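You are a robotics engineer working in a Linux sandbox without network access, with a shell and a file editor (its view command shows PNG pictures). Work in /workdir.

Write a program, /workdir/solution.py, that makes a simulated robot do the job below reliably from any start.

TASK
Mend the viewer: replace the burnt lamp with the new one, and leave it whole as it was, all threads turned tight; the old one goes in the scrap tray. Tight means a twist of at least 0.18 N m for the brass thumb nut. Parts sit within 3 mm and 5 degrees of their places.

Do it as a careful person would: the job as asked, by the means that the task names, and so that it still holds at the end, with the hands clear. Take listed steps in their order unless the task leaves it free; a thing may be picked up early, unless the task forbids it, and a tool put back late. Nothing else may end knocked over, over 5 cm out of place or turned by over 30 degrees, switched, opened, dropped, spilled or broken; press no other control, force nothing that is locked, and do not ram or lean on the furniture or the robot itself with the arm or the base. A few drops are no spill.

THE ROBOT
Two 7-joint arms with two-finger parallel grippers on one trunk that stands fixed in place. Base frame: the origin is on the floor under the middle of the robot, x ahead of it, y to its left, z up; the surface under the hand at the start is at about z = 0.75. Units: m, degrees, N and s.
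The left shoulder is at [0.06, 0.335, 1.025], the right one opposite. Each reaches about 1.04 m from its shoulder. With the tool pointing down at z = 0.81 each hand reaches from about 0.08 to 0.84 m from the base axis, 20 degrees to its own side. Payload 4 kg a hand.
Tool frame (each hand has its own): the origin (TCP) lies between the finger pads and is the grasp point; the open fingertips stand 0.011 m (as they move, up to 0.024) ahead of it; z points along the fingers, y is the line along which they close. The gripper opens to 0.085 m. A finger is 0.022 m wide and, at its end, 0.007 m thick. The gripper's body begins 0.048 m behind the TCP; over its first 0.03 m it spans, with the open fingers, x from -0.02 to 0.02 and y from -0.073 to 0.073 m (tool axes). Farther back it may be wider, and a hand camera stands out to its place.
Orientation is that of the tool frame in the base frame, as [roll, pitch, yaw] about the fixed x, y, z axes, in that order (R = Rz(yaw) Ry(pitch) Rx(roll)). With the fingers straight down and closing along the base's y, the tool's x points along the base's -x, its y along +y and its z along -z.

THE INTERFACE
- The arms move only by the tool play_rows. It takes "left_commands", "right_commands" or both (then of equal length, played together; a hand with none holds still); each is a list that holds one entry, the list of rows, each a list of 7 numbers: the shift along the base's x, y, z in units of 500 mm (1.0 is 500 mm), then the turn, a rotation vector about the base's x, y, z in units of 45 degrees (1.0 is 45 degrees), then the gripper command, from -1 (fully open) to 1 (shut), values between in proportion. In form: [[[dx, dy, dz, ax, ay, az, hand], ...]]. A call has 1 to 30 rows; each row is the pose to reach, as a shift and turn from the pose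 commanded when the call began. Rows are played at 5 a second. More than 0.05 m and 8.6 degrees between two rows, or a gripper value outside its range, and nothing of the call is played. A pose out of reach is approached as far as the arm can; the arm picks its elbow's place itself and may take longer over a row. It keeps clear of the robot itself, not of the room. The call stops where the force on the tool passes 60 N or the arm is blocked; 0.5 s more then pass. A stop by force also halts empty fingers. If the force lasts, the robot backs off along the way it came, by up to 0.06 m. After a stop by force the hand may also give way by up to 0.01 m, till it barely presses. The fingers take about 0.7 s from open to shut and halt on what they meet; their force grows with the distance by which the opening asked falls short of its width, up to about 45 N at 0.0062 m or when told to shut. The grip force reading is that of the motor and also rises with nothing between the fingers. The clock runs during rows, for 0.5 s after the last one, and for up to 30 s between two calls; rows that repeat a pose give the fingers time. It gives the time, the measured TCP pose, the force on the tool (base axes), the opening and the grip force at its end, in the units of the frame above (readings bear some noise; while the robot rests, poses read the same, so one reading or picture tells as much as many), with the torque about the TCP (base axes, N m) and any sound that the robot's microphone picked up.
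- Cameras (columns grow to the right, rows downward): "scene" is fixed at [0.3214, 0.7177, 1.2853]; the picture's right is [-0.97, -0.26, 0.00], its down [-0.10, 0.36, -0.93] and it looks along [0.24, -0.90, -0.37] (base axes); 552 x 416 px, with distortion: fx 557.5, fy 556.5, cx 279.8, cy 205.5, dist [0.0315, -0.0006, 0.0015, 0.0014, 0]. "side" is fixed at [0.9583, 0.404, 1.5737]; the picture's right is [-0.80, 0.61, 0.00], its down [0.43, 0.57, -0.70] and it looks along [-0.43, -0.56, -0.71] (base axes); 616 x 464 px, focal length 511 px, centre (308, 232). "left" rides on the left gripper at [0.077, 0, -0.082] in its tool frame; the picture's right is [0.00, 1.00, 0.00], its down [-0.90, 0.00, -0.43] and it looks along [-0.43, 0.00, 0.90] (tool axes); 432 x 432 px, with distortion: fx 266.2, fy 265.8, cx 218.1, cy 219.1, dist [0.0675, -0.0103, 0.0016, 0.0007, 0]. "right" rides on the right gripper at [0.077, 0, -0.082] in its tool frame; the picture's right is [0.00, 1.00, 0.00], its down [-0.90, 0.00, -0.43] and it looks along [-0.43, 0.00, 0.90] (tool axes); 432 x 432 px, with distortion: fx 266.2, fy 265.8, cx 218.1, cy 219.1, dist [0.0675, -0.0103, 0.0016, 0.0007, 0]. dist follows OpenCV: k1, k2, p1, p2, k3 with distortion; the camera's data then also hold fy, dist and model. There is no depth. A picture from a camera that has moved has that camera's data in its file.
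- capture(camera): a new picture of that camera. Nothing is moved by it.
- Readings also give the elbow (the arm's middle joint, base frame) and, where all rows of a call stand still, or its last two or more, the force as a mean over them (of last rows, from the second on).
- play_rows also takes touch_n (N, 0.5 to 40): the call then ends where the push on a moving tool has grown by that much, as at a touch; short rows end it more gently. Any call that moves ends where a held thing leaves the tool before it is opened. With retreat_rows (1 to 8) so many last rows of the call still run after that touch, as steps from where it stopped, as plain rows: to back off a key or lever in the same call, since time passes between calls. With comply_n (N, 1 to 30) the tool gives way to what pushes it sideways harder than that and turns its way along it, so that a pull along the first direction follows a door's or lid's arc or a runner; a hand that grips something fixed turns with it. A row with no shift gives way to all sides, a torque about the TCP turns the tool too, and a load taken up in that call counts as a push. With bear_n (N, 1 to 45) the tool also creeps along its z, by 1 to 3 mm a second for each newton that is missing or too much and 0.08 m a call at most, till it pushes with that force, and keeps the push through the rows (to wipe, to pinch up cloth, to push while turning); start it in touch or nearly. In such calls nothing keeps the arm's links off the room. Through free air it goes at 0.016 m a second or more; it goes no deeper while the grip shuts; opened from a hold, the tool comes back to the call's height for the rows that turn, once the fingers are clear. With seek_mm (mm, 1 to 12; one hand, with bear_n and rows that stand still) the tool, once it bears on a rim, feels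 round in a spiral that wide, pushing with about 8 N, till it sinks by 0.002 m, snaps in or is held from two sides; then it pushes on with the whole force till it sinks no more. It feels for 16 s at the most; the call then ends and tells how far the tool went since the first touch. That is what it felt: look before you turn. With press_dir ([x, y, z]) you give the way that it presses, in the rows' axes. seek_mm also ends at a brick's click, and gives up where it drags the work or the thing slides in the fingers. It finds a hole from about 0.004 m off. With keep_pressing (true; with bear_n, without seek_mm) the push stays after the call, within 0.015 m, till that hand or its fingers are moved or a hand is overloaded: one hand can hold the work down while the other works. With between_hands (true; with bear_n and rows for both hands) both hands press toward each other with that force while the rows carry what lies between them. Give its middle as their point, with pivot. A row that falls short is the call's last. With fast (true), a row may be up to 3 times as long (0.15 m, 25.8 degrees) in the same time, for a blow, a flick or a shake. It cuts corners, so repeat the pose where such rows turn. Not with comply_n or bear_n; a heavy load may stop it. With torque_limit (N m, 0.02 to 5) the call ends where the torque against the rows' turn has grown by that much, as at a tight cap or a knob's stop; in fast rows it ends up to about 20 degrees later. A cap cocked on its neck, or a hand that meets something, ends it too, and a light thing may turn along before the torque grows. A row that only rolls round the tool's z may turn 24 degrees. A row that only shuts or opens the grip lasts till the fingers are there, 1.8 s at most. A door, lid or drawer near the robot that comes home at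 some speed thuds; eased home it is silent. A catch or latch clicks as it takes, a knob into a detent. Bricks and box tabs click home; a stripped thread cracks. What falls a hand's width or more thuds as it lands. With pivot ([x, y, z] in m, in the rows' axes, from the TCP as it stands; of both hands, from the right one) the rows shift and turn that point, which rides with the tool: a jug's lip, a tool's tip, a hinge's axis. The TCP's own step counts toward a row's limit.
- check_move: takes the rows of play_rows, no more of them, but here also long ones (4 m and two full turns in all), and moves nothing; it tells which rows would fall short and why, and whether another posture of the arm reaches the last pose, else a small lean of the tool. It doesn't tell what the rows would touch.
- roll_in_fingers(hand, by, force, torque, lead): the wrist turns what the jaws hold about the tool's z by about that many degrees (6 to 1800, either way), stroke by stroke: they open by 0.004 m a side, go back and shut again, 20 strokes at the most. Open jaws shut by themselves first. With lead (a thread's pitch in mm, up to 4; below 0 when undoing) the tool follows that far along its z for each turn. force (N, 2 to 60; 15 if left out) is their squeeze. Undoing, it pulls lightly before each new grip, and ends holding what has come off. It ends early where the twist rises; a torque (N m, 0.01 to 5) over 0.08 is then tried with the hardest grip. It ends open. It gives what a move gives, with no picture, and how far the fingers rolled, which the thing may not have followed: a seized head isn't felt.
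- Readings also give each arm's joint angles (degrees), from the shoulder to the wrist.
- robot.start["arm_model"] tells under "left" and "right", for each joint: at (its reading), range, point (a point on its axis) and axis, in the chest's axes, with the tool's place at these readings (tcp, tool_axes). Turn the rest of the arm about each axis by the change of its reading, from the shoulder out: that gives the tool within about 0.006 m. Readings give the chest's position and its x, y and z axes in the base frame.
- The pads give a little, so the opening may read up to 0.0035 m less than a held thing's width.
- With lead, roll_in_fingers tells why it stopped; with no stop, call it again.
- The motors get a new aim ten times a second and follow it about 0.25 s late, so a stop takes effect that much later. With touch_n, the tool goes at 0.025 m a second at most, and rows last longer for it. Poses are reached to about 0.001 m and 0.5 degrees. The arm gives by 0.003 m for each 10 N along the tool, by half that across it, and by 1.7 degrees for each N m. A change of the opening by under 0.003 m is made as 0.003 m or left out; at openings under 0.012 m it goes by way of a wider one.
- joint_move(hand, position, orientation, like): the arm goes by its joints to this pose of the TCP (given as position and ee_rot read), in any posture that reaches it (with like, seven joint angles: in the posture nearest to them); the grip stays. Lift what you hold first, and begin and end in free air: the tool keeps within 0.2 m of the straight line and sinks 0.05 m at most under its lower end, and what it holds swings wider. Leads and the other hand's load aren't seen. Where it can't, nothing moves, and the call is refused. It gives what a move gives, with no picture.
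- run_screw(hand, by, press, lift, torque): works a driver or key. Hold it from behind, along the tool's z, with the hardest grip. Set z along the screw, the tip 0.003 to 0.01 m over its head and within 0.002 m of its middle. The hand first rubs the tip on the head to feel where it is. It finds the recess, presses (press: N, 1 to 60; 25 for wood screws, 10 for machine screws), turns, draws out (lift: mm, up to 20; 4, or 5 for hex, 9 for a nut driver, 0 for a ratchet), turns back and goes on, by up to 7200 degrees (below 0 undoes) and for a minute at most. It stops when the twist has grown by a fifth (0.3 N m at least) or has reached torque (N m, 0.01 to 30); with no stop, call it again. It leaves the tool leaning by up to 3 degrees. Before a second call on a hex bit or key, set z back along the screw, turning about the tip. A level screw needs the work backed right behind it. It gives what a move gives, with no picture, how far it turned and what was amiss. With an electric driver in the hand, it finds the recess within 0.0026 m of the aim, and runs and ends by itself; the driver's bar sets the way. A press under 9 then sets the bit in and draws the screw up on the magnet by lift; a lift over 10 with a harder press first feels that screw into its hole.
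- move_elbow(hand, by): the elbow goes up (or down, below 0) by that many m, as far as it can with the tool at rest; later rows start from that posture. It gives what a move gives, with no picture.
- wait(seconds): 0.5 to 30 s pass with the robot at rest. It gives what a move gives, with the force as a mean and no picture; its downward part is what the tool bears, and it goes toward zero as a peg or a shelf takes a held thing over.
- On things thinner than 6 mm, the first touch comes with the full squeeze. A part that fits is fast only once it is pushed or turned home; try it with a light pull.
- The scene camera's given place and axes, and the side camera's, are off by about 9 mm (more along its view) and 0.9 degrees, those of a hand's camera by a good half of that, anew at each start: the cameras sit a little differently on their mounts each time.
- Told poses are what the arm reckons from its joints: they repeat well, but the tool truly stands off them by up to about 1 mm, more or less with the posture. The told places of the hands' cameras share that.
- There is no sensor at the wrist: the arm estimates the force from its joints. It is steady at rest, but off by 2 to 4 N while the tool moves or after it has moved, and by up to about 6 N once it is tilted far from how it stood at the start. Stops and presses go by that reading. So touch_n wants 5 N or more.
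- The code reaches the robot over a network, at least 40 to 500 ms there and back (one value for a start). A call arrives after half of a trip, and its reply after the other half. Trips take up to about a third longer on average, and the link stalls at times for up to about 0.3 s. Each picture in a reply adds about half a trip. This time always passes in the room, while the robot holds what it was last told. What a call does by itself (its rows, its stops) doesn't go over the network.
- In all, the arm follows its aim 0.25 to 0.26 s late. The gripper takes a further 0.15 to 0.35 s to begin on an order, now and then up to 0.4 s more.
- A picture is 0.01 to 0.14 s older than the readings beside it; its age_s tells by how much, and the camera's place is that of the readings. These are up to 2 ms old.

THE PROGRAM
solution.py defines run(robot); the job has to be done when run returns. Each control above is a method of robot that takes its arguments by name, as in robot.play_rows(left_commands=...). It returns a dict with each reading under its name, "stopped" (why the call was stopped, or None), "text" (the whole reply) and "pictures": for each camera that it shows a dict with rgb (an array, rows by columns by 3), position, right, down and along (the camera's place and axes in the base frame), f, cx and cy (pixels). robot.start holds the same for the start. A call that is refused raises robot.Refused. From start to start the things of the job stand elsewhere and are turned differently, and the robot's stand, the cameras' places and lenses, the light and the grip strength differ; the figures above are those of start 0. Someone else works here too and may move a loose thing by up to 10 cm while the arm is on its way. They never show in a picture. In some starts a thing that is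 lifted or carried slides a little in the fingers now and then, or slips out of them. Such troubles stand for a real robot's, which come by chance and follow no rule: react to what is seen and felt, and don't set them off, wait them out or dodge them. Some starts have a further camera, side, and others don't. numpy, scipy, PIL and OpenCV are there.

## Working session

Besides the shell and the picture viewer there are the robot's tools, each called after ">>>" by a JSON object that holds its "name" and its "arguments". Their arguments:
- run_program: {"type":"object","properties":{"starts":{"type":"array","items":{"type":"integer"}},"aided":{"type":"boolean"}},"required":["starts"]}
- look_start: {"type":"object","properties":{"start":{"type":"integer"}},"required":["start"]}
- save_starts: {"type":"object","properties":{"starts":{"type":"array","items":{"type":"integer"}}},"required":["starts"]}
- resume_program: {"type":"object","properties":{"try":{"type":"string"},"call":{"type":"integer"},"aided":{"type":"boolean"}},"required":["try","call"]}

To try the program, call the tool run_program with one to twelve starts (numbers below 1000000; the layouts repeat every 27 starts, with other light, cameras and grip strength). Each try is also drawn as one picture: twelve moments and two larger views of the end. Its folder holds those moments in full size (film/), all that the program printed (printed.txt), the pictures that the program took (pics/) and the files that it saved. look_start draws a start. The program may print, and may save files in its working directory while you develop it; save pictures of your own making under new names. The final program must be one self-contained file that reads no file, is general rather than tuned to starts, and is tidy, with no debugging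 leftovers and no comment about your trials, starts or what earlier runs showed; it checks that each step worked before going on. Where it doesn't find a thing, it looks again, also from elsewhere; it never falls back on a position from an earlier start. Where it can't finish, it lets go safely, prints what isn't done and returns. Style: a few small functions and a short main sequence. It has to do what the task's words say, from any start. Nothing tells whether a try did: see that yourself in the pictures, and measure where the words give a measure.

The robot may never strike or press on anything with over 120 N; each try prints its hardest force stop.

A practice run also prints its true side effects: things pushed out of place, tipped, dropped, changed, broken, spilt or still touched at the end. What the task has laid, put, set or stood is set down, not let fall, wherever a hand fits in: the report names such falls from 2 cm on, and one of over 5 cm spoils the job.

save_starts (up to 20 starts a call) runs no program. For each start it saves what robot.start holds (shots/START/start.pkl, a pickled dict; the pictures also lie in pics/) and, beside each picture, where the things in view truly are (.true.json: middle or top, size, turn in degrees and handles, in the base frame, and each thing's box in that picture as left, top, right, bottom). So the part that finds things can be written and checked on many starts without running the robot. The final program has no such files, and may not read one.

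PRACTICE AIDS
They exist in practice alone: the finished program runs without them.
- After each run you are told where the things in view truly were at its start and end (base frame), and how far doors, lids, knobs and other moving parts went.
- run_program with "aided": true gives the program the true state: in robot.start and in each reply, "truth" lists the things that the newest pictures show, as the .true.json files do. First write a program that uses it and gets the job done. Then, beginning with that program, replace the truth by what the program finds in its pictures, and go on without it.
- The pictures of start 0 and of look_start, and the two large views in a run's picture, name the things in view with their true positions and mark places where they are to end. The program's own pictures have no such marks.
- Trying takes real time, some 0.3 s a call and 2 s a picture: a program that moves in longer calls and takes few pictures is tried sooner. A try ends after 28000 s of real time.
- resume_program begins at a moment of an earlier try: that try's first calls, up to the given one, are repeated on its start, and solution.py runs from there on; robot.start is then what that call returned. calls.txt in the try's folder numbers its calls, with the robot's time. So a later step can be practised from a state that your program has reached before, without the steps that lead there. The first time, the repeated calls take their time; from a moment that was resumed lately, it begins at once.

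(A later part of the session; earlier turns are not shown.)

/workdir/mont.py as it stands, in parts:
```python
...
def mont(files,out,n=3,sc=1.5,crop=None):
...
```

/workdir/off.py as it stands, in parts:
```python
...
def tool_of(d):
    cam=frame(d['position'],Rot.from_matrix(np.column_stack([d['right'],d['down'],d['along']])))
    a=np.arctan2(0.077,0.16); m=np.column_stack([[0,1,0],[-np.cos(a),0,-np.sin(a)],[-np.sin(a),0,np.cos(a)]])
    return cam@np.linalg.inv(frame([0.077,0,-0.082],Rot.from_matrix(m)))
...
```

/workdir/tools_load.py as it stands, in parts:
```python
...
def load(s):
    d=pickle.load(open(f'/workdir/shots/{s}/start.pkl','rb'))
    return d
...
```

View /workdir/runs/029_start330/film.png

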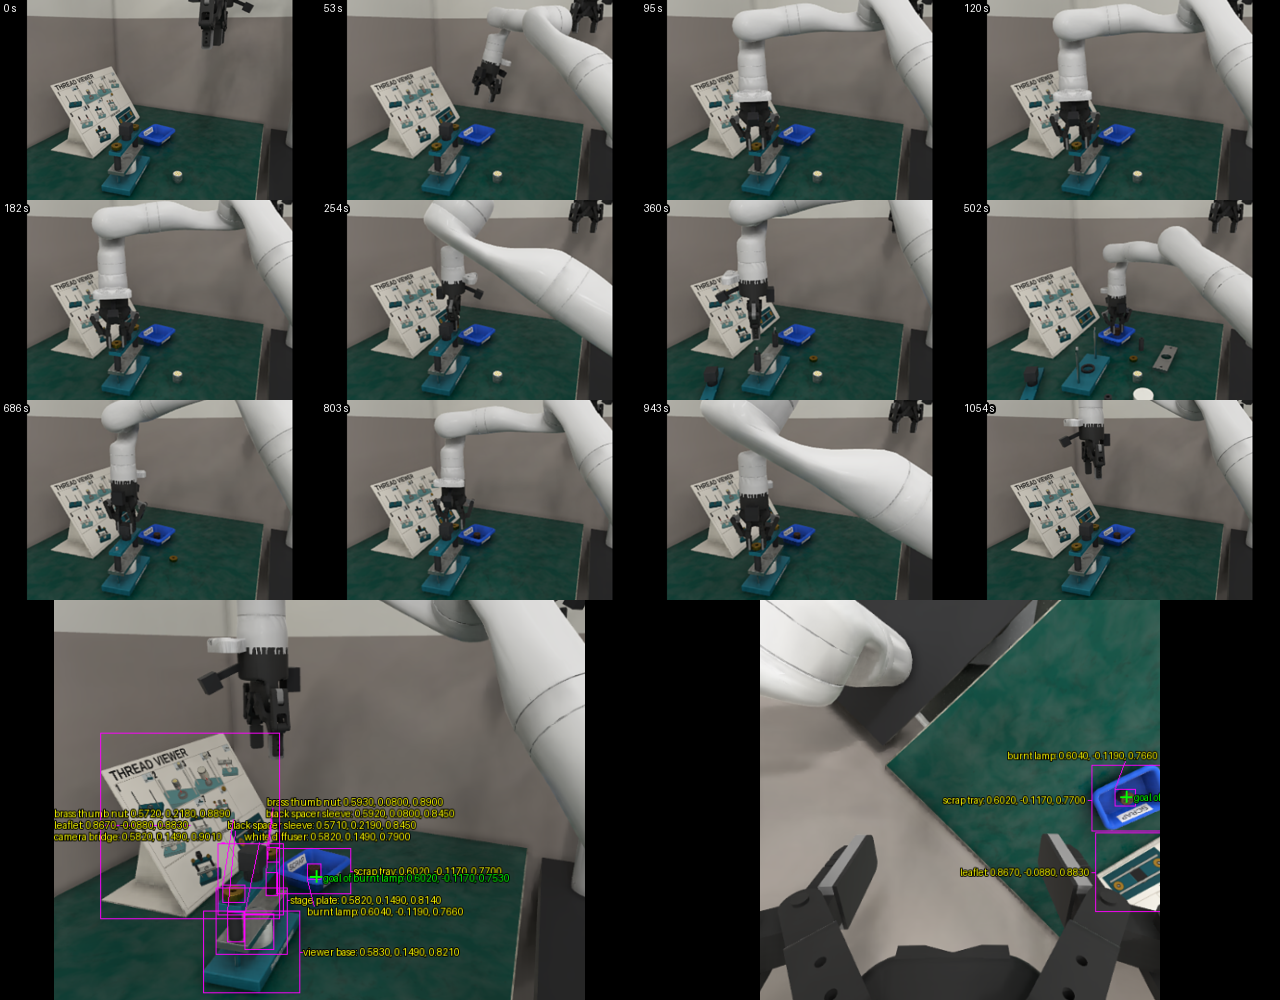

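```bash
cd /workdir; cat src/b_vision.py; tail -3 runs/029_start330/printed.txt; grep -c "torque grew" runs/029_start33*/calls.txt
```

```text
# ---------------------------------------------------------------- seeing

def colour_masks(rgb):
    smooth = cv2.GaussianBlur(rgb.astype(np.float32) / 255, (0, 0), 1.0)
    hue, sat, val = cv2.split(cv2.cvtColor(smooth, cv2.COLOR_RGB2HSV))
    green = (abs(hue - 163) < 17) & (sat > 0.3)
    mat_hue, mat_val = np.median(np.append(hue[green], 163)), np.median(np.append(val[green], 0.4))
    mat = (abs(hue - mat_hue) < 13) & (sat > 0.25)
    teal, blue = (abs(hue - mat_hue - 27) < 14) & (sat > 0.35), (abs(hue - 228) < 18) & (sat > 0.45)
    return {'mat': mat, 'teal': teal, 'blue': blue, 'other': ~(mat | teal | blue),
            'brass': (abs(hue - 45) < 17) & (sat > 0.45) & (val > 0.7 * mat_val),
            'pale': ((sat < 0.25) | (abs(hue - 50) < 20) & (val > 1.8 * mat_val)) & (val > mat_val),
            'black': (sat < 0.35) & (val < 1.1 * mat_val)}


def sample(image, pixels):
    grid = np.moveaxis(pixels, -1, 0)[::-1]
    return ndimage.map_coordinates(image, grid, order=1, output=np.float32)


class Picture:
    """A picture from the hand camera. The mount's error is shared by all pictures."""

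    def __init__(self, shot, tool_pose, gap, mount):
        axes = np.column_stack([shot['right'], shot['down'], shot['along']])
        self.told, self.mount = frame(shot['position'], Rot.from_matrix(axes)), mount
        self.focal, self.centre = np.array([shot['f'], shot['fy']]), np.array([shot['cx'], shot['cy']])
        self.dist, self.size = np.array(shot['dist'], float), np.array(shot['rgb'].shape[1::-1])
        self.hand = Thing('hand', solids=fingers(gap), pose=tool_pose)
        self.masks = {name: mask.astype(np.uint8) for name, mask in colour_masks(shot['rgb']).items()}
        self.tones = cv2.split(cv2.GaussianBlur(np.sqrt(shot['rgb'].astype(np.float32) / 255), (0, 0), 0.8))

    @property
    def camera(self):
        return self.told @ self.mount

    def project(self, points, camera=None):
        local = carry(np.linalg.inv(self.camera if camera is None else camera), points)
        x, y = np.moveaxis(np.clip(local[..., :2] / np.maximum(local[..., 2:], 1e-3), -1.2, 1.2), -1, 0)
        k1, k2, p1, p2 = self.dist[:4]
        r2 = x * x + y * y
        gain = 1 + r2 * (k1 + r2 * k2) + 2 * (p1 * y + p2 * x)
        return np.stack([x * gain + p2 * r2, y * gain + p1 * r2], axis=-1) * self.focal + self.centre

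    def shows(self, points, things):
        pixels = self.project(points)
        seen = np.all((pixels > 3) & (pixels < self.size - 4), axis=1)
        for thing in [self.hand, *things]:
            seen &= ~thing.hides(points, self.camera[:3, 3])
        return seen

    def edges(self, group, others):
        """The group's visible edge points and the directions across them in the picture."""
        points, along = [], []
        for thing in group:
            for solid in thing.solids:
                spots, ways = solid.edges(thing.own(self.camera[:3, 3]))
                points.append(carry(thing.pose, spots))
                along.append(ways @ thing.pose[:3, :3].T)
        points, along = np.vstack(points), np.vstack(along)
        seen = self.shows(points, group + others)
        step = self.project(points[seen] + 1e-4 * along[seen]) - self.project(points[seen])
        return points[seen], step[:, ::-1] * (1, -1) / (np.linalg.norm(step, axis=1)[:, None] + 1e-12)

    def faces(self, group, others):
        """The group's visible face points, by colour."""
        found = {}
        for thing in group:
            for colour, spots in (face for solid in thing.solids for face in solid.faces(thing.lying()) if face[0]):
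                found.setdefault(colour, []).append(carry(thing.pose, spots))
        found = {colour: np.vstack(spots) for colour, spots in found.items()}
        return {colour: spots[self.shows(spots, group + others)] for colour, spots in found.items()}

    def contrast(self, pixels, across):
        """How sharply the colour changes across these pixels."""
        return np.sqrt(sum((sample(tone, pixels + across) - sample(tone, pixels - across)) ** 2
                           for tone in self.tones))

    def nearest_edges(self, pixels, across, span):
        """The edge pixel that best matches each pixel, and how clear it is (0 to 1)."""
        steps = np.arange(-span - 1, span + 1.1, 0.5)
        profile = self.contrast(pixels[:, None] + steps[:, None] * across[:, None], across[:, None] * 0.75)
        before, middle, after = profile[:, :-2], profile[:, 1:-1], profile[:, 2:]
        clear = np.where((middle >= before) & (middle > after), middle ** 2 / (middle ** 2 + 0.03 ** 2), 0)
        best = np.arange(len(pixels)), np.argmax(clear * np.exp(-0.5 * (steps[1:-1] / span) ** 2), axis=1)
        bend = np.minimum(before[best] - 2 * middle[best] + after[best], -1e-9)
        shift = steps[1:-1][best[1]] + np.clip(0.25 * (before[best] - after[best]) / bend, -0.5, 0.5)
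        return pixels + shift[:, None] * across, clear[best]


def refine(pictures, group, others, slack, axes=None, spans=(5, 3, 2), mount_slack=0):
    """Move the group (and the camera's mount) till its edges match the pictures.

    slack gives the likely error of the shift and the turn, in the given axes or the base's.
    """
    axes = frame(group[0].place) if axes is None else axes
    back, slack = np.linalg.inv(axes), np.r_[slack, np.zeros(6) + mount_slack]
    free = np.flatnonzero(slack)
    starts, mounted = [thing.pose for thing in group], pictures[0].mount.copy()
    motion, guess = np.eye(4), np.zeros(len(free))

    def moved(values):
        full = np.zeros(12)
        full[free] = values * slack[free]
        return axes @ twist(full[:6]) @ back, mounted @ twist(full[6:])

    def misfit(values):
        body, mount = moved(values)
        return np.concatenate([0.5 * values] + [
            clear * np.sum((picture.project(carry(body, points), picture.told @ mount) - found) * across, axis=1)
            for picture, points, across, found, clear in matches])

    for span in spans:
        matches = []
        for picture in pictures:
            points, across = picture.edges(group, others)
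            matches.append((picture, carry(np.linalg.inv(motion), points), across,
                            *picture.nearest_edges(picture.project(points), across, span)))
        guess = least_squares(misfit, guess, loss='cauchy', f_scale=0.3 * span, max_nfev=12).x
        motion, pictures[0].mount[:] = moved(guess)
        for thing, start in zip(group, starts):
            thing.pose = motion @ start
    return agreement(pictures, group, others)


def agreement(pictures, group, others):
    """The share of the group's edges that the pictures show, times the share of its colours."""
    edges, colours = [], []
    for picture in pictures:
        points, across = picture.edges(group, others)
        pixels = picture.project(points)
        found, clear = picture.nearest_edges(pixels, across, 1.5)
        edges.append(clear * np.exp(-0.5 * np.sum((found - pixels) ** 2, axis=1) / 1.5 ** 2))
        colours += [sample(picture.masks[colour], picture.project(spots))
                    for colour, spots in picture.faces(group, others).items()]
    edges, colours = np.concatenate(edges), np.concatenate(colours)
    return edges.sum() / (len(edges) + 3) * colours.sum() / (len(colours) + 1)


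def sweep(pictures, group, others, radius, step):
    """Slide the group on the level to where its edges and colours match best."""
    steps = np.arange(-radius, radius + 1e-6, step)
    shifts = np.array(list(product(steps, steps, [0])))[:, None]
    edges, colours = [], []
    for picture in pictures:
        points, across = picture.edges(group, others)
        few = slice(None, None, 1 + len(points) // 80)
        change = picture.contrast(picture.project(points[few] + shifts), across[few] * 2)
        edges.append(change / (change + 0.08))
        colours += [sample(picture.masks[colour], picture.project(spots[::1 + len(spots) // 40] + shifts))
                    for colour, spots in picture.faces(group, others).items()]
    edges, colours = np.hstack(edges), np.hstack(colours)
    scores = edges.sum(axis=1) / (edges.shape[1] + 3) * colours.sum(axis=1) / (colours.shape[1] + 1)
    for thing in group:
        thing.pose = frame(shifts[np.argmax(scores), 0]) @ thing.pose
    return scores.max()


def stands_out(pictures, thing):
    """The share of the thing's surroundings in the pictures that is of another colour than itself."""
    same = [np.zeros(1)]
    for picture in pictures:
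        outline = cv2.convexHull(picture.project(thing.body()).astype(np.int32))
        patch = picture.masks[thing.kind.colour]
        inner = cv2.dilate(cv2.fillConvexPoly(0 * patch, outline, 1), np.ones((7, 7)))
        same.append(patch[cv2.dilate(inner, np.ones((11, 11))) > inner])
    return 1 - np.concatenate(same).mean()


def pattern(pictures, thing, end):
    """By how much the top (1) or bottom (-1) of a round thing is more patterned than a plain face; 0 if unseen."""
    ring = thing.solids[0].a * around(np.arange(16) * np.pi / 8)
    disc = np.vstack([share * ring for share in (0.1, 0.35, 0.55, 0.72)])
    points, spreads = carry(thing.pose, disc + (end > 0) * thing.length * UP), []
    for picture in pictures:
        sight = picture.camera[:3, 3] - points[0]
        if end * thing.pose[:3, 2] @ sight > 0.4 * np.linalg.norm(sight):
            pixels = picture.project(points)
            spreads.append(max(np.ptp(np.percentile(sample(tone, pixels), (10, 90))) for tone in picture.tones))
    return np.median(spreads) - 0.05 if spreads else 0.0
Starting over: the part slipped out of the fingers.
runs/029_start330/calls.txt:0
runs/029_start331/calls.txt:0
```

>>> {"name": "run_program", "arguments": {"starts": [332,333,334,335,336,337,338,339,340,341,342,343]}}

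```text
start 332: the program ran to its end; ended at 1063 s after 523 calls; force stops 0; side effects: none; picture: runs/030_start332/film.png
truly, at the start (base frame, m): viewer base middle [0.705, 0.09, 0.821], turned -123.0 degrees; lamp middle [0.479, 0.126, 0.763], turned -12.0 degrees; white diffuser middle [0.705, 0.09, 0.79], turned -123.0 degrees; stage plate middle [0.705, 0.09, 0.814], turned -123.0 degrees; camera bridge middle [0.705, 0.09, 0.901], turned -123.0 degrees; black spacer sleeve middle [0.743, 0.149, 0.845], turned -123.0 degrees; black spacer sleeve middle [0.666, 0.032, 0.845], turned -123.0 degrees; brass thumb nut middle [0.743, 0.149, 0.889], turned -123.0 degrees; brass thumb nut middle [0.666, 0.032, 0.889], turned -123.0 degrees; scrap tray top [0.5, -0.007, 0.753], turned -30.0 degrees; scrap tray middle [0.5, -0.007, 0.77], turned 150.0 degrees
truly, at the end (base frame, m): viewer base middle [0.705, 0.09, 0.821], turned -123.0 degrees; lamp middle [0.705, 0.09, 0.785], turned 56.0 degrees; white diffuser middle [0.705, 0.09, 0.79], turned -123.0 degrees; stage plate middle [0.705, 0.09, 0.814], turned -123.0 degrees; camera bridge middle [0.705, 0.091, 0.901], turned -123.0 degrees; black spacer sleeve middle [0.743, 0.149, 0.845], turned -121.0 degrees; black spacer sleeve middle [0.667, 0.032, 0.845], turned -122.0 degrees; brass thumb nut middle [0.743, 0.149, 0.889], turned -118.0 degrees; brass thumb nut middle [0.667, 0.032, 0.89], turned -114.0 degrees; burnt lamp middle [0.501, -0.007, 0.766], turned -95.0 degrees; scrap tray top [0.5, -0.007, 0.753], turned -30.0 degrees; leaflet middle [0.918, 0.051, 0.883], turned -87.0 degrees; scrap tray middle [0.5, -0.007, 0.77], turned 150.0 degrees

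start 333: the program ran to its end; ended at 1111 s after 525 calls; force stops 0; side effects: none; picture: runs/030_start333/film.png
truly, at the start (base frame, m): viewer base middle [0.627, 0.128, 0.821], turned -45.0 degrees; lamp middle [0.575, 0.295, 0.763], turned 22.0 degrees; white diffuser middle [0.627, 0.128, 0.79], turned -45.0 degrees; stage plate middle [0.627, 0.128, 0.814], turned -45.0 degrees; camera bridge middle [0.627, 0.128, 0.901], turned -45.0 degrees; black spacer sleeve middle [0.577, 0.177, 0.845], turned -45.0 degrees; black spacer sleeve middle [0.677, 0.079, 0.845], turned -45.0 degrees; brass thumb nut middle [0.577, 0.177, 0.889], turned -45.0 degrees; brass thumb nut middle [0.677, 0.079, 0.889], turned -45.0 degrees; scrap tray top [0.598, -0.134, 0.753], turned -134.0 degrees
truly, at the end (base frame, m): viewer base middle [0.627, 0.128, 0.821], turned -44.0 degrees; lamp middle [0.628, 0.128, 0.785], turned 143.0 degrees; white diffuser middle [0.627, 0.128, 0.79], turned -45.0 degrees; stage plate middle [0.627, 0.128, 0.814], turned -44.0 degrees; camera bridge middle [0.626, 0.128, 0.901], turned -45.0 degrees; black spacer sleeve middle [0.577, 0.176, 0.845], turned -34.0 degrees; black spacer sleeve middle [0.677, 0.078, 0.845], turned -44.0 degrees; brass thumb nut middle [0.577, 0.177, 0.889], turned -46.0 degrees; brass thumb nut middle [0.677, 0.079, 0.89], turned 20.0 degrees; burnt lamp middle [0.599, -0.134, 0.766], turned -50.0 degrees; scrap tray top [0.598, -0.134, 0.753], turned -134.0 degrees; leaflet middle [0.897, 0.05, 0.883], turned -76.0 degrees; scrap tray middle [0.598, -0.134, 0.77], turned 46.0 degrees

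start 334: the program ran to its end; ended at 1070 s after 533 calls; force stops 0; side effects: none; picture: runs/030_start334/film.png
truly, at the start (base frame, m): viewer base middle [0.525, 0.071, 0.821], turned -100.0 degrees; lamp middle [0.562, -0.086, 0.763], turned 131.0 degrees; white diffuser middle [0.525, 0.071, 0.79], turned -100.0 degrees; stage plate middle [0.525, 0.071, 0.814], turned -100.0 degrees; camera bridge middle [0.525, 0.071, 0.901], turned -100.0 degrees; black spacer sleeve middle [0.537, 0.14, 0.845], turned -100.0 degrees; black spacer sleeve middle [0.512, 0.002, 0.845], turned -100.0 degrees; brass thumb nut middle [0.537, 0.14, 0.889], turned -100.0 degrees; brass thumb nut middle [0.512, 0.002, 0.889], turned -100.0 degrees; scrap tray top [0.52, -0.265, 0.753], turned 90.0 degrees; scrap tray middle [0.52, -0.265, 0.77], turned -90.0 degrees
truly, at the end (base frame, m): viewer base middle [0.525, 0.071, 0.821], turned -100.0 degrees; white diffuser middle [0.525, 0.071, 0.79], turned -101.0 degrees; stage plate middle [0.525, 0.071, 0.814], turned -100.0 degrees; camera bridge middle [0.525, 0.071, 0.901], turned -100.0 degrees; black spacer sleeve middle [0.538, 0.14, 0.845], turned -104.0 degrees; black spacer sleeve middle [0.512, 0.002, 0.845], turned -101.0 degrees; brass thumb nut middle [0.538, 0.14, 0.889], turned 134.0 degrees; brass thumb nut middle [0.512, 0.002, 0.89], turned -164.0 degrees; burnt lamp middle [0.522, -0.265, 0.766], turned -63.0 degrees; scrap tray top [0.52, -0.265, 0.753], turned 90.0 degrees; leaflet middle [0.807, -0.055, 0.883], turned -93.0 degrees; scrap tray middle [0.52, -0.265, 0.77], turned -90.0 degrees

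start 335: the program ran to its end; ended at 1258 s after 539 calls; force stops 0; side effects: none; picture: runs/030_start335/film.png
truly, at the start (base frame, m): viewer base middle [0.523, -0.049, 0.821], turned -80.0 degrees; lamp middle [0.589, 0.124, 0.763], turned 96.0 degrees; white diffuser middle [0.523, -0.049, 0.79], turned -80.0 degrees; stage plate middle [0.523, -0.049, 0.814], turned -80.0 degrees; camera bridge middle [0.523, -0.049, 0.901], turned -80.0 degrees; black spacer sleeve middle [0.512, 0.02, 0.845], turned -80.0 degrees; black spacer sleeve middle [0.535, -0.118, 0.845], turned -80.0 degrees; brass thumb nut middle [0.512, 0.02, 0.889], turned -80.0 degrees; brass thumb nut middle [0.535, -0.118, 0.889], turned -80.0 degrees; scrap tray top [0.693, -0.109, 0.753], turned -98.0 degrees
truly, at the end (base frame, m): viewer base middle [0.524, -0.049, 0.821], turned -80.0 degrees; lamp middle [0.524, -0.049, 0.785], turned -156.0 degrees; white diffuser middle [0.524, -0.049, 0.79], turned -75.0 degrees; stage plate middle [0.524, -0.049, 0.814], turned -80.0 degrees; camera bridge middle [0.523, -0.048, 0.901], turned -81.0 degrees; black spacer sleeve middle [0.512, 0.021, 0.845], turned -81.0 degrees; black spacer sleeve middle [0.535, -0.118, 0.845], turned -70.0 degrees; brass thumb nut middle [0.512, 0.02, 0.889], turned -157.0 degrees; brass thumb nut middle [0.536, -0.118, 0.89], turned -9.0 degrees; burnt lamp middle [0.694, -0.11, 0.766], turned -76.0 degrees; scrap tray top [0.693, -0.109, 0.753], turned -98.0 degrees; scrap tray middle [0.693, -0.109, 0.77], turned 82.0 degrees
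Starting over: the part slipped out of the fingers.

start 336: the program ran to its end; ended at 981 s after 527 calls; force stops 0; side effects: none; picture: runs/030_start336/film.png
truly, at the start (base frame, m): viewer base middle [0.488, 0.061, 0.821], turned -88.0 degrees; lamp middle [0.721, 0.16, 0.763], turned 169.0 degrees; white diffuser middle [0.488, 0.061, 0.79], turned -88.0 degrees; stage plate middle [0.488, 0.061, 0.814], turned -88.0 degrees; camera bridge middle [0.488, 0.061, 0.901], turned -88.0 degrees; black spacer sleeve middle [0.485, 0.131, 0.845], turned -88.0 degrees; black spacer sleeve middle [0.491, -0.009, 0.845], turned -88.0 degrees; brass thumb nut middle [0.485, 0.131, 0.889], turned -88.0 degrees; brass thumb nut middle [0.491, -0.009, 0.889], turned -88.0 degrees; scrap tray top [0.702, -0.034, 0.753], turned 76.0 degrees
truly, at the end (base frame, m): viewer base middle [0.488, 0.061, 0.821], turned -88.0 degrees; lamp middle [0.487, 0.061, 0.785], turned -87.0 degrees; white diffuser middle [0.487, 0.061, 0.79], turned -88.0 degrees; stage plate middle [0.487, 0.062, 0.814], turned -88.0 degrees; camera bridge middle [0.487, 0.062, 0.901], turned -88.0 degrees; black spacer sleeve middle [0.485, 0.131, 0.845], turned -99.0 degrees; black spacer sleeve middle [0.49, -0.008, 0.845], turned -96.0 degrees; brass thumb nut middle [0.485, 0.131, 0.889], turned 136.0 degrees; brass thumb nut middle [0.49, -0.009, 0.89], turned 10.0 degrees; burnt lamp middle [0.701, -0.036, 0.766], turned -85.0 degrees; scrap tray top [0.702, -0.034, 0.753], turned 76.0 degrees; scrap tray middle [0.702, -0.034, 0.77], turned -104.0 degrees

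start 337: the program ran to its end; ended at 1347 s after 598 calls; force stops 0; side effects: none; picture: runs/030_start337/film.png
truly, at the start (base frame, m): viewer base middle [0.635, -0.005, 0.821], turned -58.0 degrees; lamp middle [0.64, 0.169, 0.763], turned 122.0 degrees; white diffuser middle [0.635, -0.005, 0.79], turned -58.0 degrees; stage plate middle [0.635, -0.005, 0.814], turned -58.0 degrees; camera bridge middle [0.635, -0.005, 0.901], turned -58.0 degrees; black spacer sleeve middle [0.598, 0.054, 0.845], turned -58.0 degrees; black spacer sleeve middle [0.672, -0.065, 0.845], turned -58.0 degrees; brass thumb nut middle [0.598, 0.054, 0.889], turned -58.0 degrees; brass thumb nut middle [0.672, -0.065, 0.889], turned -58.0 degrees; scrap tray top [0.57, -0.315, 0.753], turned 90.0 degrees; scrap tray middle [0.57, -0.315, 0.77], turned -90.0 degrees; green catch cup middle [0.565, 0.385, 0.771], turned -90.0 degrees
truly, at the end (base frame, m): viewer base middle [0.635, -0.005, 0.821], turned -59.0 degrees; lamp middle [0.636, -0.006, 0.785], turned -128.0 degrees; white diffuser middle [0.635, -0.006, 0.79], turned -59.0 degrees; stage plate middle [0.635, -0.006, 0.814], turned -58.0 degrees; camera bridge middle [0.635, -0.006, 0.901], turned -59.0 degrees; black spacer sleeve middle [0.599, 0.054, 0.845], turned -59.0 degrees; black spacer sleeve middle [0.671, -0.065, 0.845], turned -59.0 degrees; brass thumb nut middle [0.599, 0.054, 0.889], turned -58.0 degrees; brass thumb nut middle [0.672, -0.065, 0.89], turned -30.0 degrees; burnt lamp middle [0.571, -0.316, 0.766], turned -125.0 degrees; scrap tray top [0.57, -0.315, 0.753], turned 90.0 degrees; leaflet middle [0.859, -0.148, 0.883], turned -94.0 degrees; scrap tray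 middle [0.57, -0.315, 0.77], turned -90.0 degrees
Starting over: the fingers missed the new lamp.

start 338: the program ran to its end; ended at 1175 s after 535 calls; force stops 0; side effects: none; picture: runs/030_start338/film.png
truly, at the start (base frame, m): viewer base middle [0.685, 0.042, 0.821], turned -119.0 degrees; lamp middle [0.409, 0.177, 0.763], turned -159.0 degrees; white diffuser middle [0.685, 0.042, 0.79], turned -119.0 degrees; stage plate middle [0.685, 0.042, 0.814], turned -119.0 degrees; camera bridge middle [0.685, 0.042, 0.901], turned -119.0 degrees; black spacer sleeve middle [0.719, 0.103, 0.845], turned -119.0 degrees; black spacer sleeve middle [0.651, -0.019, 0.845], turned -119.0 degrees; brass thumb nut middle [0.719, 0.103, 0.889], turned -119.0 degrees; brass thumb nut middle [0.651, -0.019, 0.889], turned -119.0 degrees; scrap tray top [0.57, -0.215, 0.753], turned 90.0 degrees
truly, at the end (base frame, m): viewer base middle [0.685, 0.042, 0.821], turned -119.0 degrees; lamp middle [0.685, 0.043, 0.785], turned -109.0 degrees; white diffuser middle [0.685, 0.043, 0.79], turned -120.0 degrees; stage plate middle [0.685, 0.043, 0.814], turned -119.0 degrees; camera bridge middle [0.685, 0.043, 0.901], turned -120.0 degrees; black spacer sleeve middle [0.719, 0.104, 0.845], turned -119.0 degrees; black spacer sleeve middle [0.65, -0.018, 0.845], turned -119.0 degrees; brass thumb nut middle [0.719, 0.103, 0.889], turned -107.0 degrees; brass thumb nut middle [0.651, -0.019, 0.889], turned -92.0 degrees; burnt lamp middle [0.571, -0.214, 0.766], turned -141.0 degrees; scrap tray top [0.57, -0.215, 0.753], turned 90.0 degrees; scrap tray middle [0.57, -0.215, 0.77], turned -90.0 degrees; leaflet middle [0.955, 0.015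, 0.883], turned -85.0 degrees
Starting over: the nut is not where it should be.

start 339: the program ran to its end; ended at 1041 s after 523 calls; force stops 0; side effects: none; picture: runs/030_start339/film.png
truly, at the start (base frame, m): viewer base middle [0.637, 0.2, 0.821], turned -58.0 degrees; lamp middle [0.682, -0.11, 0.763], turned 148.0 degrees; white diffuser middle [0.637, 0.2, 0.79], turned -58.0 degrees; stage plate middle [0.637, 0.2, 0.814], turned -58.0 degrees; camera bridge middle [0.637, 0.2, 0.901], turned -58.0 degrees; black spacer sleeve middle [0.6, 0.26, 0.845], turned -58.0 degrees; black spacer sleeve middle [0.674, 0.141, 0.845], turned -58.0 degrees; brass thumb nut middle [0.6, 0.26, 0.889], turned -58.0 degrees; brass thumb nut middle [0.674, 0.141, 0.889], turned -58.0 degrees; scrap tray top [0.562, -0.006, 0.753], turned -82.0 degrees; scrap tray middle [0.562, -0.006, 0.77], turned 98.0 degrees
truly, at the end (base frame, m): viewer base middle [0.637, 0.2, 0.821], turned -58.0 degrees; lamp middle [0.637, 0.201, 0.785], turned -95.0 degrees; white diffuser middle [0.637, 0.2, 0.79], turned -59.0 degrees; stage plate middle [0.637, 0.2, 0.814], turned -58.0 degrees; camera bridge middle [0.636, 0.201, 0.901], turned -59.0 degrees; black spacer sleeve middle [0.6, 0.26, 0.845], turned -58.0 degrees; black spacer sleeve middle [0.673, 0.14, 0.845], turned -58.0 degrees; brass thumb nut middle [0.6, 0.26, 0.889], turned -85.0 degrees; brass thumb nut middle [0.674, 0.141, 0.89], turned 86.0 degrees; burnt lamp middle [0.563, -0.007, 0.766], turned -64.0 degrees; scrap tray top [0.562, -0.006, 0.753], turned -82.0 degrees; leaflet middle [0.892, 0.05, 0.883], turned -97.0 degrees; scrap tray middle [0.562, -0.006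, 0.77], turned 98.0 degrees

start 340: the program ran to its end; ended at 1018 s after 549 calls; force stops 0; side effects: none; picture: runs/030_start340/film.png
truly, at the start (base frame, m): viewer base middle [0.487, 0.06, 0.821], turned -50.0 degrees; lamp middle [0.7, 0.058, 0.763], turned -68.0 degrees; white diffuser middle [0.487, 0.06, 0.79], turned -50.0 degrees; stage plate middle [0.487, 0.06, 0.814], turned -50.0 degrees; camera bridge middle [0.487, 0.06, 0.901], turned -50.0 degrees; black spacer sleeve middle [0.442, 0.114, 0.845], turned -50.0 degrees; black spacer sleeve middle [0.532, 0.007, 0.845], turned -50.0 degrees; brass thumb nut middle [0.442, 0.114, 0.889], turned -50.0 degrees; brass thumb nut middle [0.532, 0.007, 0.889], turned -50.0 degrees; scrap tray top [0.687, -0.116, 0.753], turned -113.0 degrees
truly, at the end (base frame, m): viewer base middle [0.488, 0.061, 0.821], turned -50.0 degrees; lamp middle [0.488, 0.061, 0.785], turned 53.0 degrees; white diffuser middle [0.488, 0.061, 0.79], turned -50.0 degrees; stage plate middle [0.488, 0.061, 0.814], turned -50.0 degrees; camera bridge middle [0.487, 0.061, 0.901], turned -51.0 degrees; black spacer sleeve middle [0.443, 0.115, 0.845], turned -48.0 degrees; black spacer sleeve middle [0.532, 0.007, 0.845], turned -51.0 degrees; brass thumb nut middle [0.443, 0.114, 0.889], turned -76.0 degrees; brass thumb nut middle [0.532, 0.007, 0.89], turned -10.0 degrees; burnt lamp middle [0.688, -0.118, 0.766], turned -8.0 degrees; scrap tray top [0.687, -0.116, 0.753], turned -113.0 degrees; scrap tray middle [0.687, -0.116, 0.77], turned 67.0 degrees
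Starting over: the part slipped out of the fingers.

start 341: the program ran to its end; ended at 985 s after 525 calls; force stops 0; side effects: none; picture: runs/030_start341/film.png
truly, at the start (base frame, m): viewer base middle [0.478, 0.044, 0.821], turned -44.0 degrees; lamp middle [0.715, 0.107, 0.763], turned -93.0 degrees; white diffuser middle [0.478, 0.044, 0.79], turned -44.0 degrees; stage plate middle [0.478, 0.044, 0.814], turned -44.0 degrees; camera bridge middle [0.478, 0.044, 0.901], turned -44.0 degrees; black spacer sleeve middle [0.427, 0.092, 0.845], turned -44.0 degrees; black spacer sleeve middle [0.528, -0.005, 0.845], turned -44.0 degrees; brass thumb nut middle [0.427, 0.092, 0.889], turned -44.0 degrees; brass thumb nut middle [0.528, -0.005, 0.889], turned -44.0 degrees; scrap tray top [0.713, -0.004, 0.753], turned -101.0 degrees
truly, at the end (base frame, m): viewer base middle [0.478, 0.045, 0.821], turned -44.0 degrees; lamp middle [0.479, 0.045, 0.785], turned 30.0 degrees; white diffuser middle [0.479, 0.045, 0.79], turned -41.0 degrees; stage plate middle [0.478, 0.045, 0.814], turned -44.0 degrees; camera bridge middle [0.478, 0.045, 0.901], turned -44.0 degrees; black spacer sleeve middle [0.427, 0.094, 0.845], turned -36.0 degrees; black spacer sleeve middle [0.529, -0.003, 0.845], turned -50.0 degrees; brass thumb nut middle [0.428, 0.093, 0.889], turned -42.0 degrees; brass thumb nut middle [0.529, -0.004, 0.89], turned 18.0 degrees; burnt lamp middle [0.714, -0.003, 0.766], turned -51.0 degrees; scrap tray top [0.713, -0.004, 0.753], turned -101.0 degrees; scrap tray middle [0.713, -0.004, 0.77], turned 79.0 degrees

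start 342: the program ran to its end; ended at 984 s after 521 calls; force stops 0; side effects: none; picture: runs/030_start342/film.png
truly, at the start (base frame, m): viewer base middle [0.56, 0.072, 0.821], turned -63.0 degrees; lamp middle [0.712, 0.029, 0.763], turned 94.0 degrees; white diffuser middle [0.56, 0.072, 0.79], turned -63.0 degrees; stage plate middle [0.56, 0.072, 0.814], turned -63.0 degrees; camera bridge middle [0.56, 0.072, 0.901], turned -63.0 degrees; black spacer sleeve middle [0.529, 0.135, 0.845], turned -63.0 degrees; black spacer sleeve middle [0.592, 0.01, 0.845], turned -63.0 degrees; brass thumb nut middle [0.529, 0.135, 0.889], turned -63.0 degrees; brass thumb nut middle [0.592, 0.01, 0.889], turned -63.0 degrees; scrap tray top [0.67, -0.215, 0.753], turned 90.0 degrees; scrap tray middle [0.67, -0.215, 0.77], turned -90.0 degrees
truly, at the end (base frame, m): viewer base middle [0.56, 0.072, 0.821], turned -63.0 degrees; lamp middle [0.56, 0.072, 0.785], turned -155.0 degrees; white diffuser middle [0.56, 0.073, 0.79], turned -64.0 degrees; stage plate middle [0.561, 0.072, 0.814], turned -63.0 degrees; camera bridge middle [0.56, 0.072, 0.901], turned -64.0 degrees; black spacer sleeve middle [0.528, 0.135, 0.845], turned -62.0 degrees; black spacer sleeve middle [0.592, 0.009, 0.845], turned -64.0 degrees; brass thumb nut middle [0.529, 0.135, 0.889], turned -70.0 degrees; brass thumb nut middle [0.592, 0.01, 0.89], turned 9.0 degrees; burnt lamp middle [0.67, -0.216, 0.766], turned 56.0 degrees; scrap tray top [0.67, -0.215, 0.753], turned 90.0 degrees; scrap tray middle [0.67, -0.215, 0.77], turned -90.0 degrees; leaflet middle [0.95, -0.045, 0.883], turned -81.0 degrees

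start 343: the program ran to its end; ended at 1022 s after 538 calls; force stops 0; side effects: none; picture: runs/030_start343/film.png
truly, at the start (base frame, m): viewer base middle [0.561, -0.063, 0.821], turned -56.0 degrees; lamp middle [0.595, 0.162, 0.763], turned -146.0 degrees; white diffuser middle [0.561, -0.063, 0.79], turned -56.0 degrees; stage plate middle [0.561, -0.063, 0.814], turned -56.0 degrees; camera bridge middle [0.561, -0.063, 0.901], turned -56.0 degrees; black spacer sleeve middle [0.523, -0.005, 0.845], turned -56.0 degrees; black spacer sleeve middle [0.6, -0.121, 0.845], turned -56.0 degrees; brass thumb nut middle [0.523, -0.005, 0.889], turned -56.0 degrees; brass thumb nut middle [0.6, -0.121, 0.889], turned -56.0 degrees; scrap tray top [0.742, -0.028, 0.753], turned 75.0 degrees
truly, at the end (base frame, m): viewer base middle [0.561, -0.063, 0.821], turned -56.0 degrees; lamp middle [0.561, -0.063, 0.785], turned -17.0 degrees; white diffuser middle [0.561, -0.063, 0.79], turned -57.0 degrees; stage plate middle [0.561, -0.063, 0.814], turned -56.0 degrees; camera bridge middle [0.561, -0.063, 0.901], turned -56.0 degrees; black spacer sleeve middle [0.522, -0.005, 0.845], turned -49.0 degrees; black spacer sleeve middle [0.6, -0.121, 0.845], turned -58.0 degrees; brass thumb nut middle [0.522, -0.005, 0.889], turned -63.0 degrees; brass thumb nut middle [0.6, -0.121, 0.89], turned -31.0 degrees; burnt lamp middle [0.742, -0.029, 0.766], turned -61.0 degrees; scrap tray top [0.742, -0.028, 0.753], turned 75.0 degrees; scrap tray middle [0.742, -0.028, 0.77], turned -105.0 degrees
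Starting over: the fingers missed the bridge.
```

```bash
cd /workdir; head -5 runs/030_start335/calls.txt | cut -c1-200; ls runs/030_start335/film runs/030_start335/pics | head -24; for r in 029_start330 030_start335 030_start340; do echo $r; grep -n -i "left the tool\|held thing" runs/$r/calls.txt | cut -c1-200; done; cat mont.py
```

```text
1 1.1 s move_elbow
2 4.1 s joint_move
3 6.3 s play_rows
4 15.7 s joint_move
5 17.5 s play_rows
runs/030_start335/film:
00_0s.png
01_50s.png
02_93s.png
03_134s.png
04_196s.png
05_280s.png
06_440s.png
07_603s.png
08_786s.png
09_927s.png
10_1091s.png
11_1258s.png

runs/030_start335/pics:
000_left.json
000_left.png
000_right.json
000_right.png
000_scene.json
000_scene.png
000_side.json
000_side.png
008_left.json
029_start330
030_start335
030_start340
import sys,cv2,numpy as np,glob
def mont(files,out,n=3,sc=1.5,crop=None):
    ims=[]
    for f in files:
        im=cv2.imread(f) if isinstance(f,str) else f
        if crop: im=im[crop[1]:crop[3],crop[0]:crop[2]]
        im=cv2.resize(im,None,fx=sc,fy=sc,interpolation=cv2.INTER_CUBIC)
        if isinstance(f,str): cv2.putText(im,f.split('/')[-1][:-4],(5,20),0,0.6,(0,255,255),2)
        ims.append(im)
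    h=max(i.shape[0] for i in ims); w=max(i.shape[1] for i in ims)
    ims=[cv2.copyMakeBorder(i,0,h-i.shape[0],0,w-i.shape[1],0) for i in ims]
    while len(ims)%n: ims.append(np.zeros_like(ims[0]))
    cv2.imwrite(out,np.vstack([np.hstack(ims[i:i+n]) for i in range(0,len(ims),n)]))
if __name__=='__main__':
    mont(sys.argv[4:],sys.argv[1],int(sys.argv[2]),float(sys.argv[3]))
```

```bash
cd /workdir && cat > t46.py <<'E'
from off import *
import sys
# for each run: the first high overview picture after the survey (a search), with the picture before it
ims=[]
for run in sys.argv[1:]:
    fs=sorted(glob.glob('runs/%s/pics/*_left.png'%run),key=lambda f:int(os.path.basename(f).split('_')[0]))
    z=[tool_of(json.load(open(f[:-4]+'.json')))[2,3] for f in fs]
    hi=[i for i in range(16,len(fs)) if z[i]>1.05]
    i=hi[0]; print(run,[(os.path.basename(fs[j])[:3],round(z[j],3)) for j in (i-1,i,i+2)])
    for j in (i-1,i,i+2):
        im=cv2.imread(fs[j]); cv2.putText(im,run[-3:]+' '+os.path.basename(fs[j])[:3],(5,25),0,0.8,(0,255,255),2); ims.append(im)
mont(ims,'v/a.png',6,0.6)
E
python3 t46.py 029_start330 030_start335 030_start340 029_start328 030_start337 030_start343 029_start321 029_start323 030_start338
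python3 - <<'E'
import glob,cv2
from mont import mont
ims=[]
for r in ['029_start324','030_start335','030_start336','030_start340','030_start341','030_start343']:
    fs=sorted(glob.glob('/workdir/runs/%s/film/*.png'%r)); ims+= [fs[0],fs[-1]]
fs=sorted(glob.glob('/workdir/runs/030_start334/film/*.png')); ims+=fs[6:10]
mont(ims,'/workdir/v/b.png',4,0.55)
E
```

```text
029_start330 [('187', np.float64(0.864)), ('192', np.float64(1.093)), ('196', np.float64(0.97))]
030_start335 [('166', np.float64(0.876)), ('171', np.float64(1.096)), ('175', np.float64(0.884))]
030_start340 [('390', np.float64(0.805)), ('395', np.float64(1.09)), ('399', np.float64(0.896))]
029_start328 [('310', np.float64(0.842)), ('317', np.float64(1.096)), ('321', np.float64(0.892))]
030_start337 [('302', np.float64(0.841)), ('310', np.float64(1.095)), ('314', np.float64(0.889))]
030_start343 [('386', np.float64(0.867)), ('392', np.float64(1.09)), ('397', np.float64(0.895))]
029_start321 [('293', np.float64(0.841)), ('295', np.float64(1.09)), ('300', np.float64(0.899))]
029_start323 [('324', np.float64(0.832)), ('326', np.float64(1.095)), ('330', np.float64(0.912))]
030_start338 [('411', np.float64(0.835)), ('413', np.float64(1.095)), ('417', np.float64(0.882))]
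```

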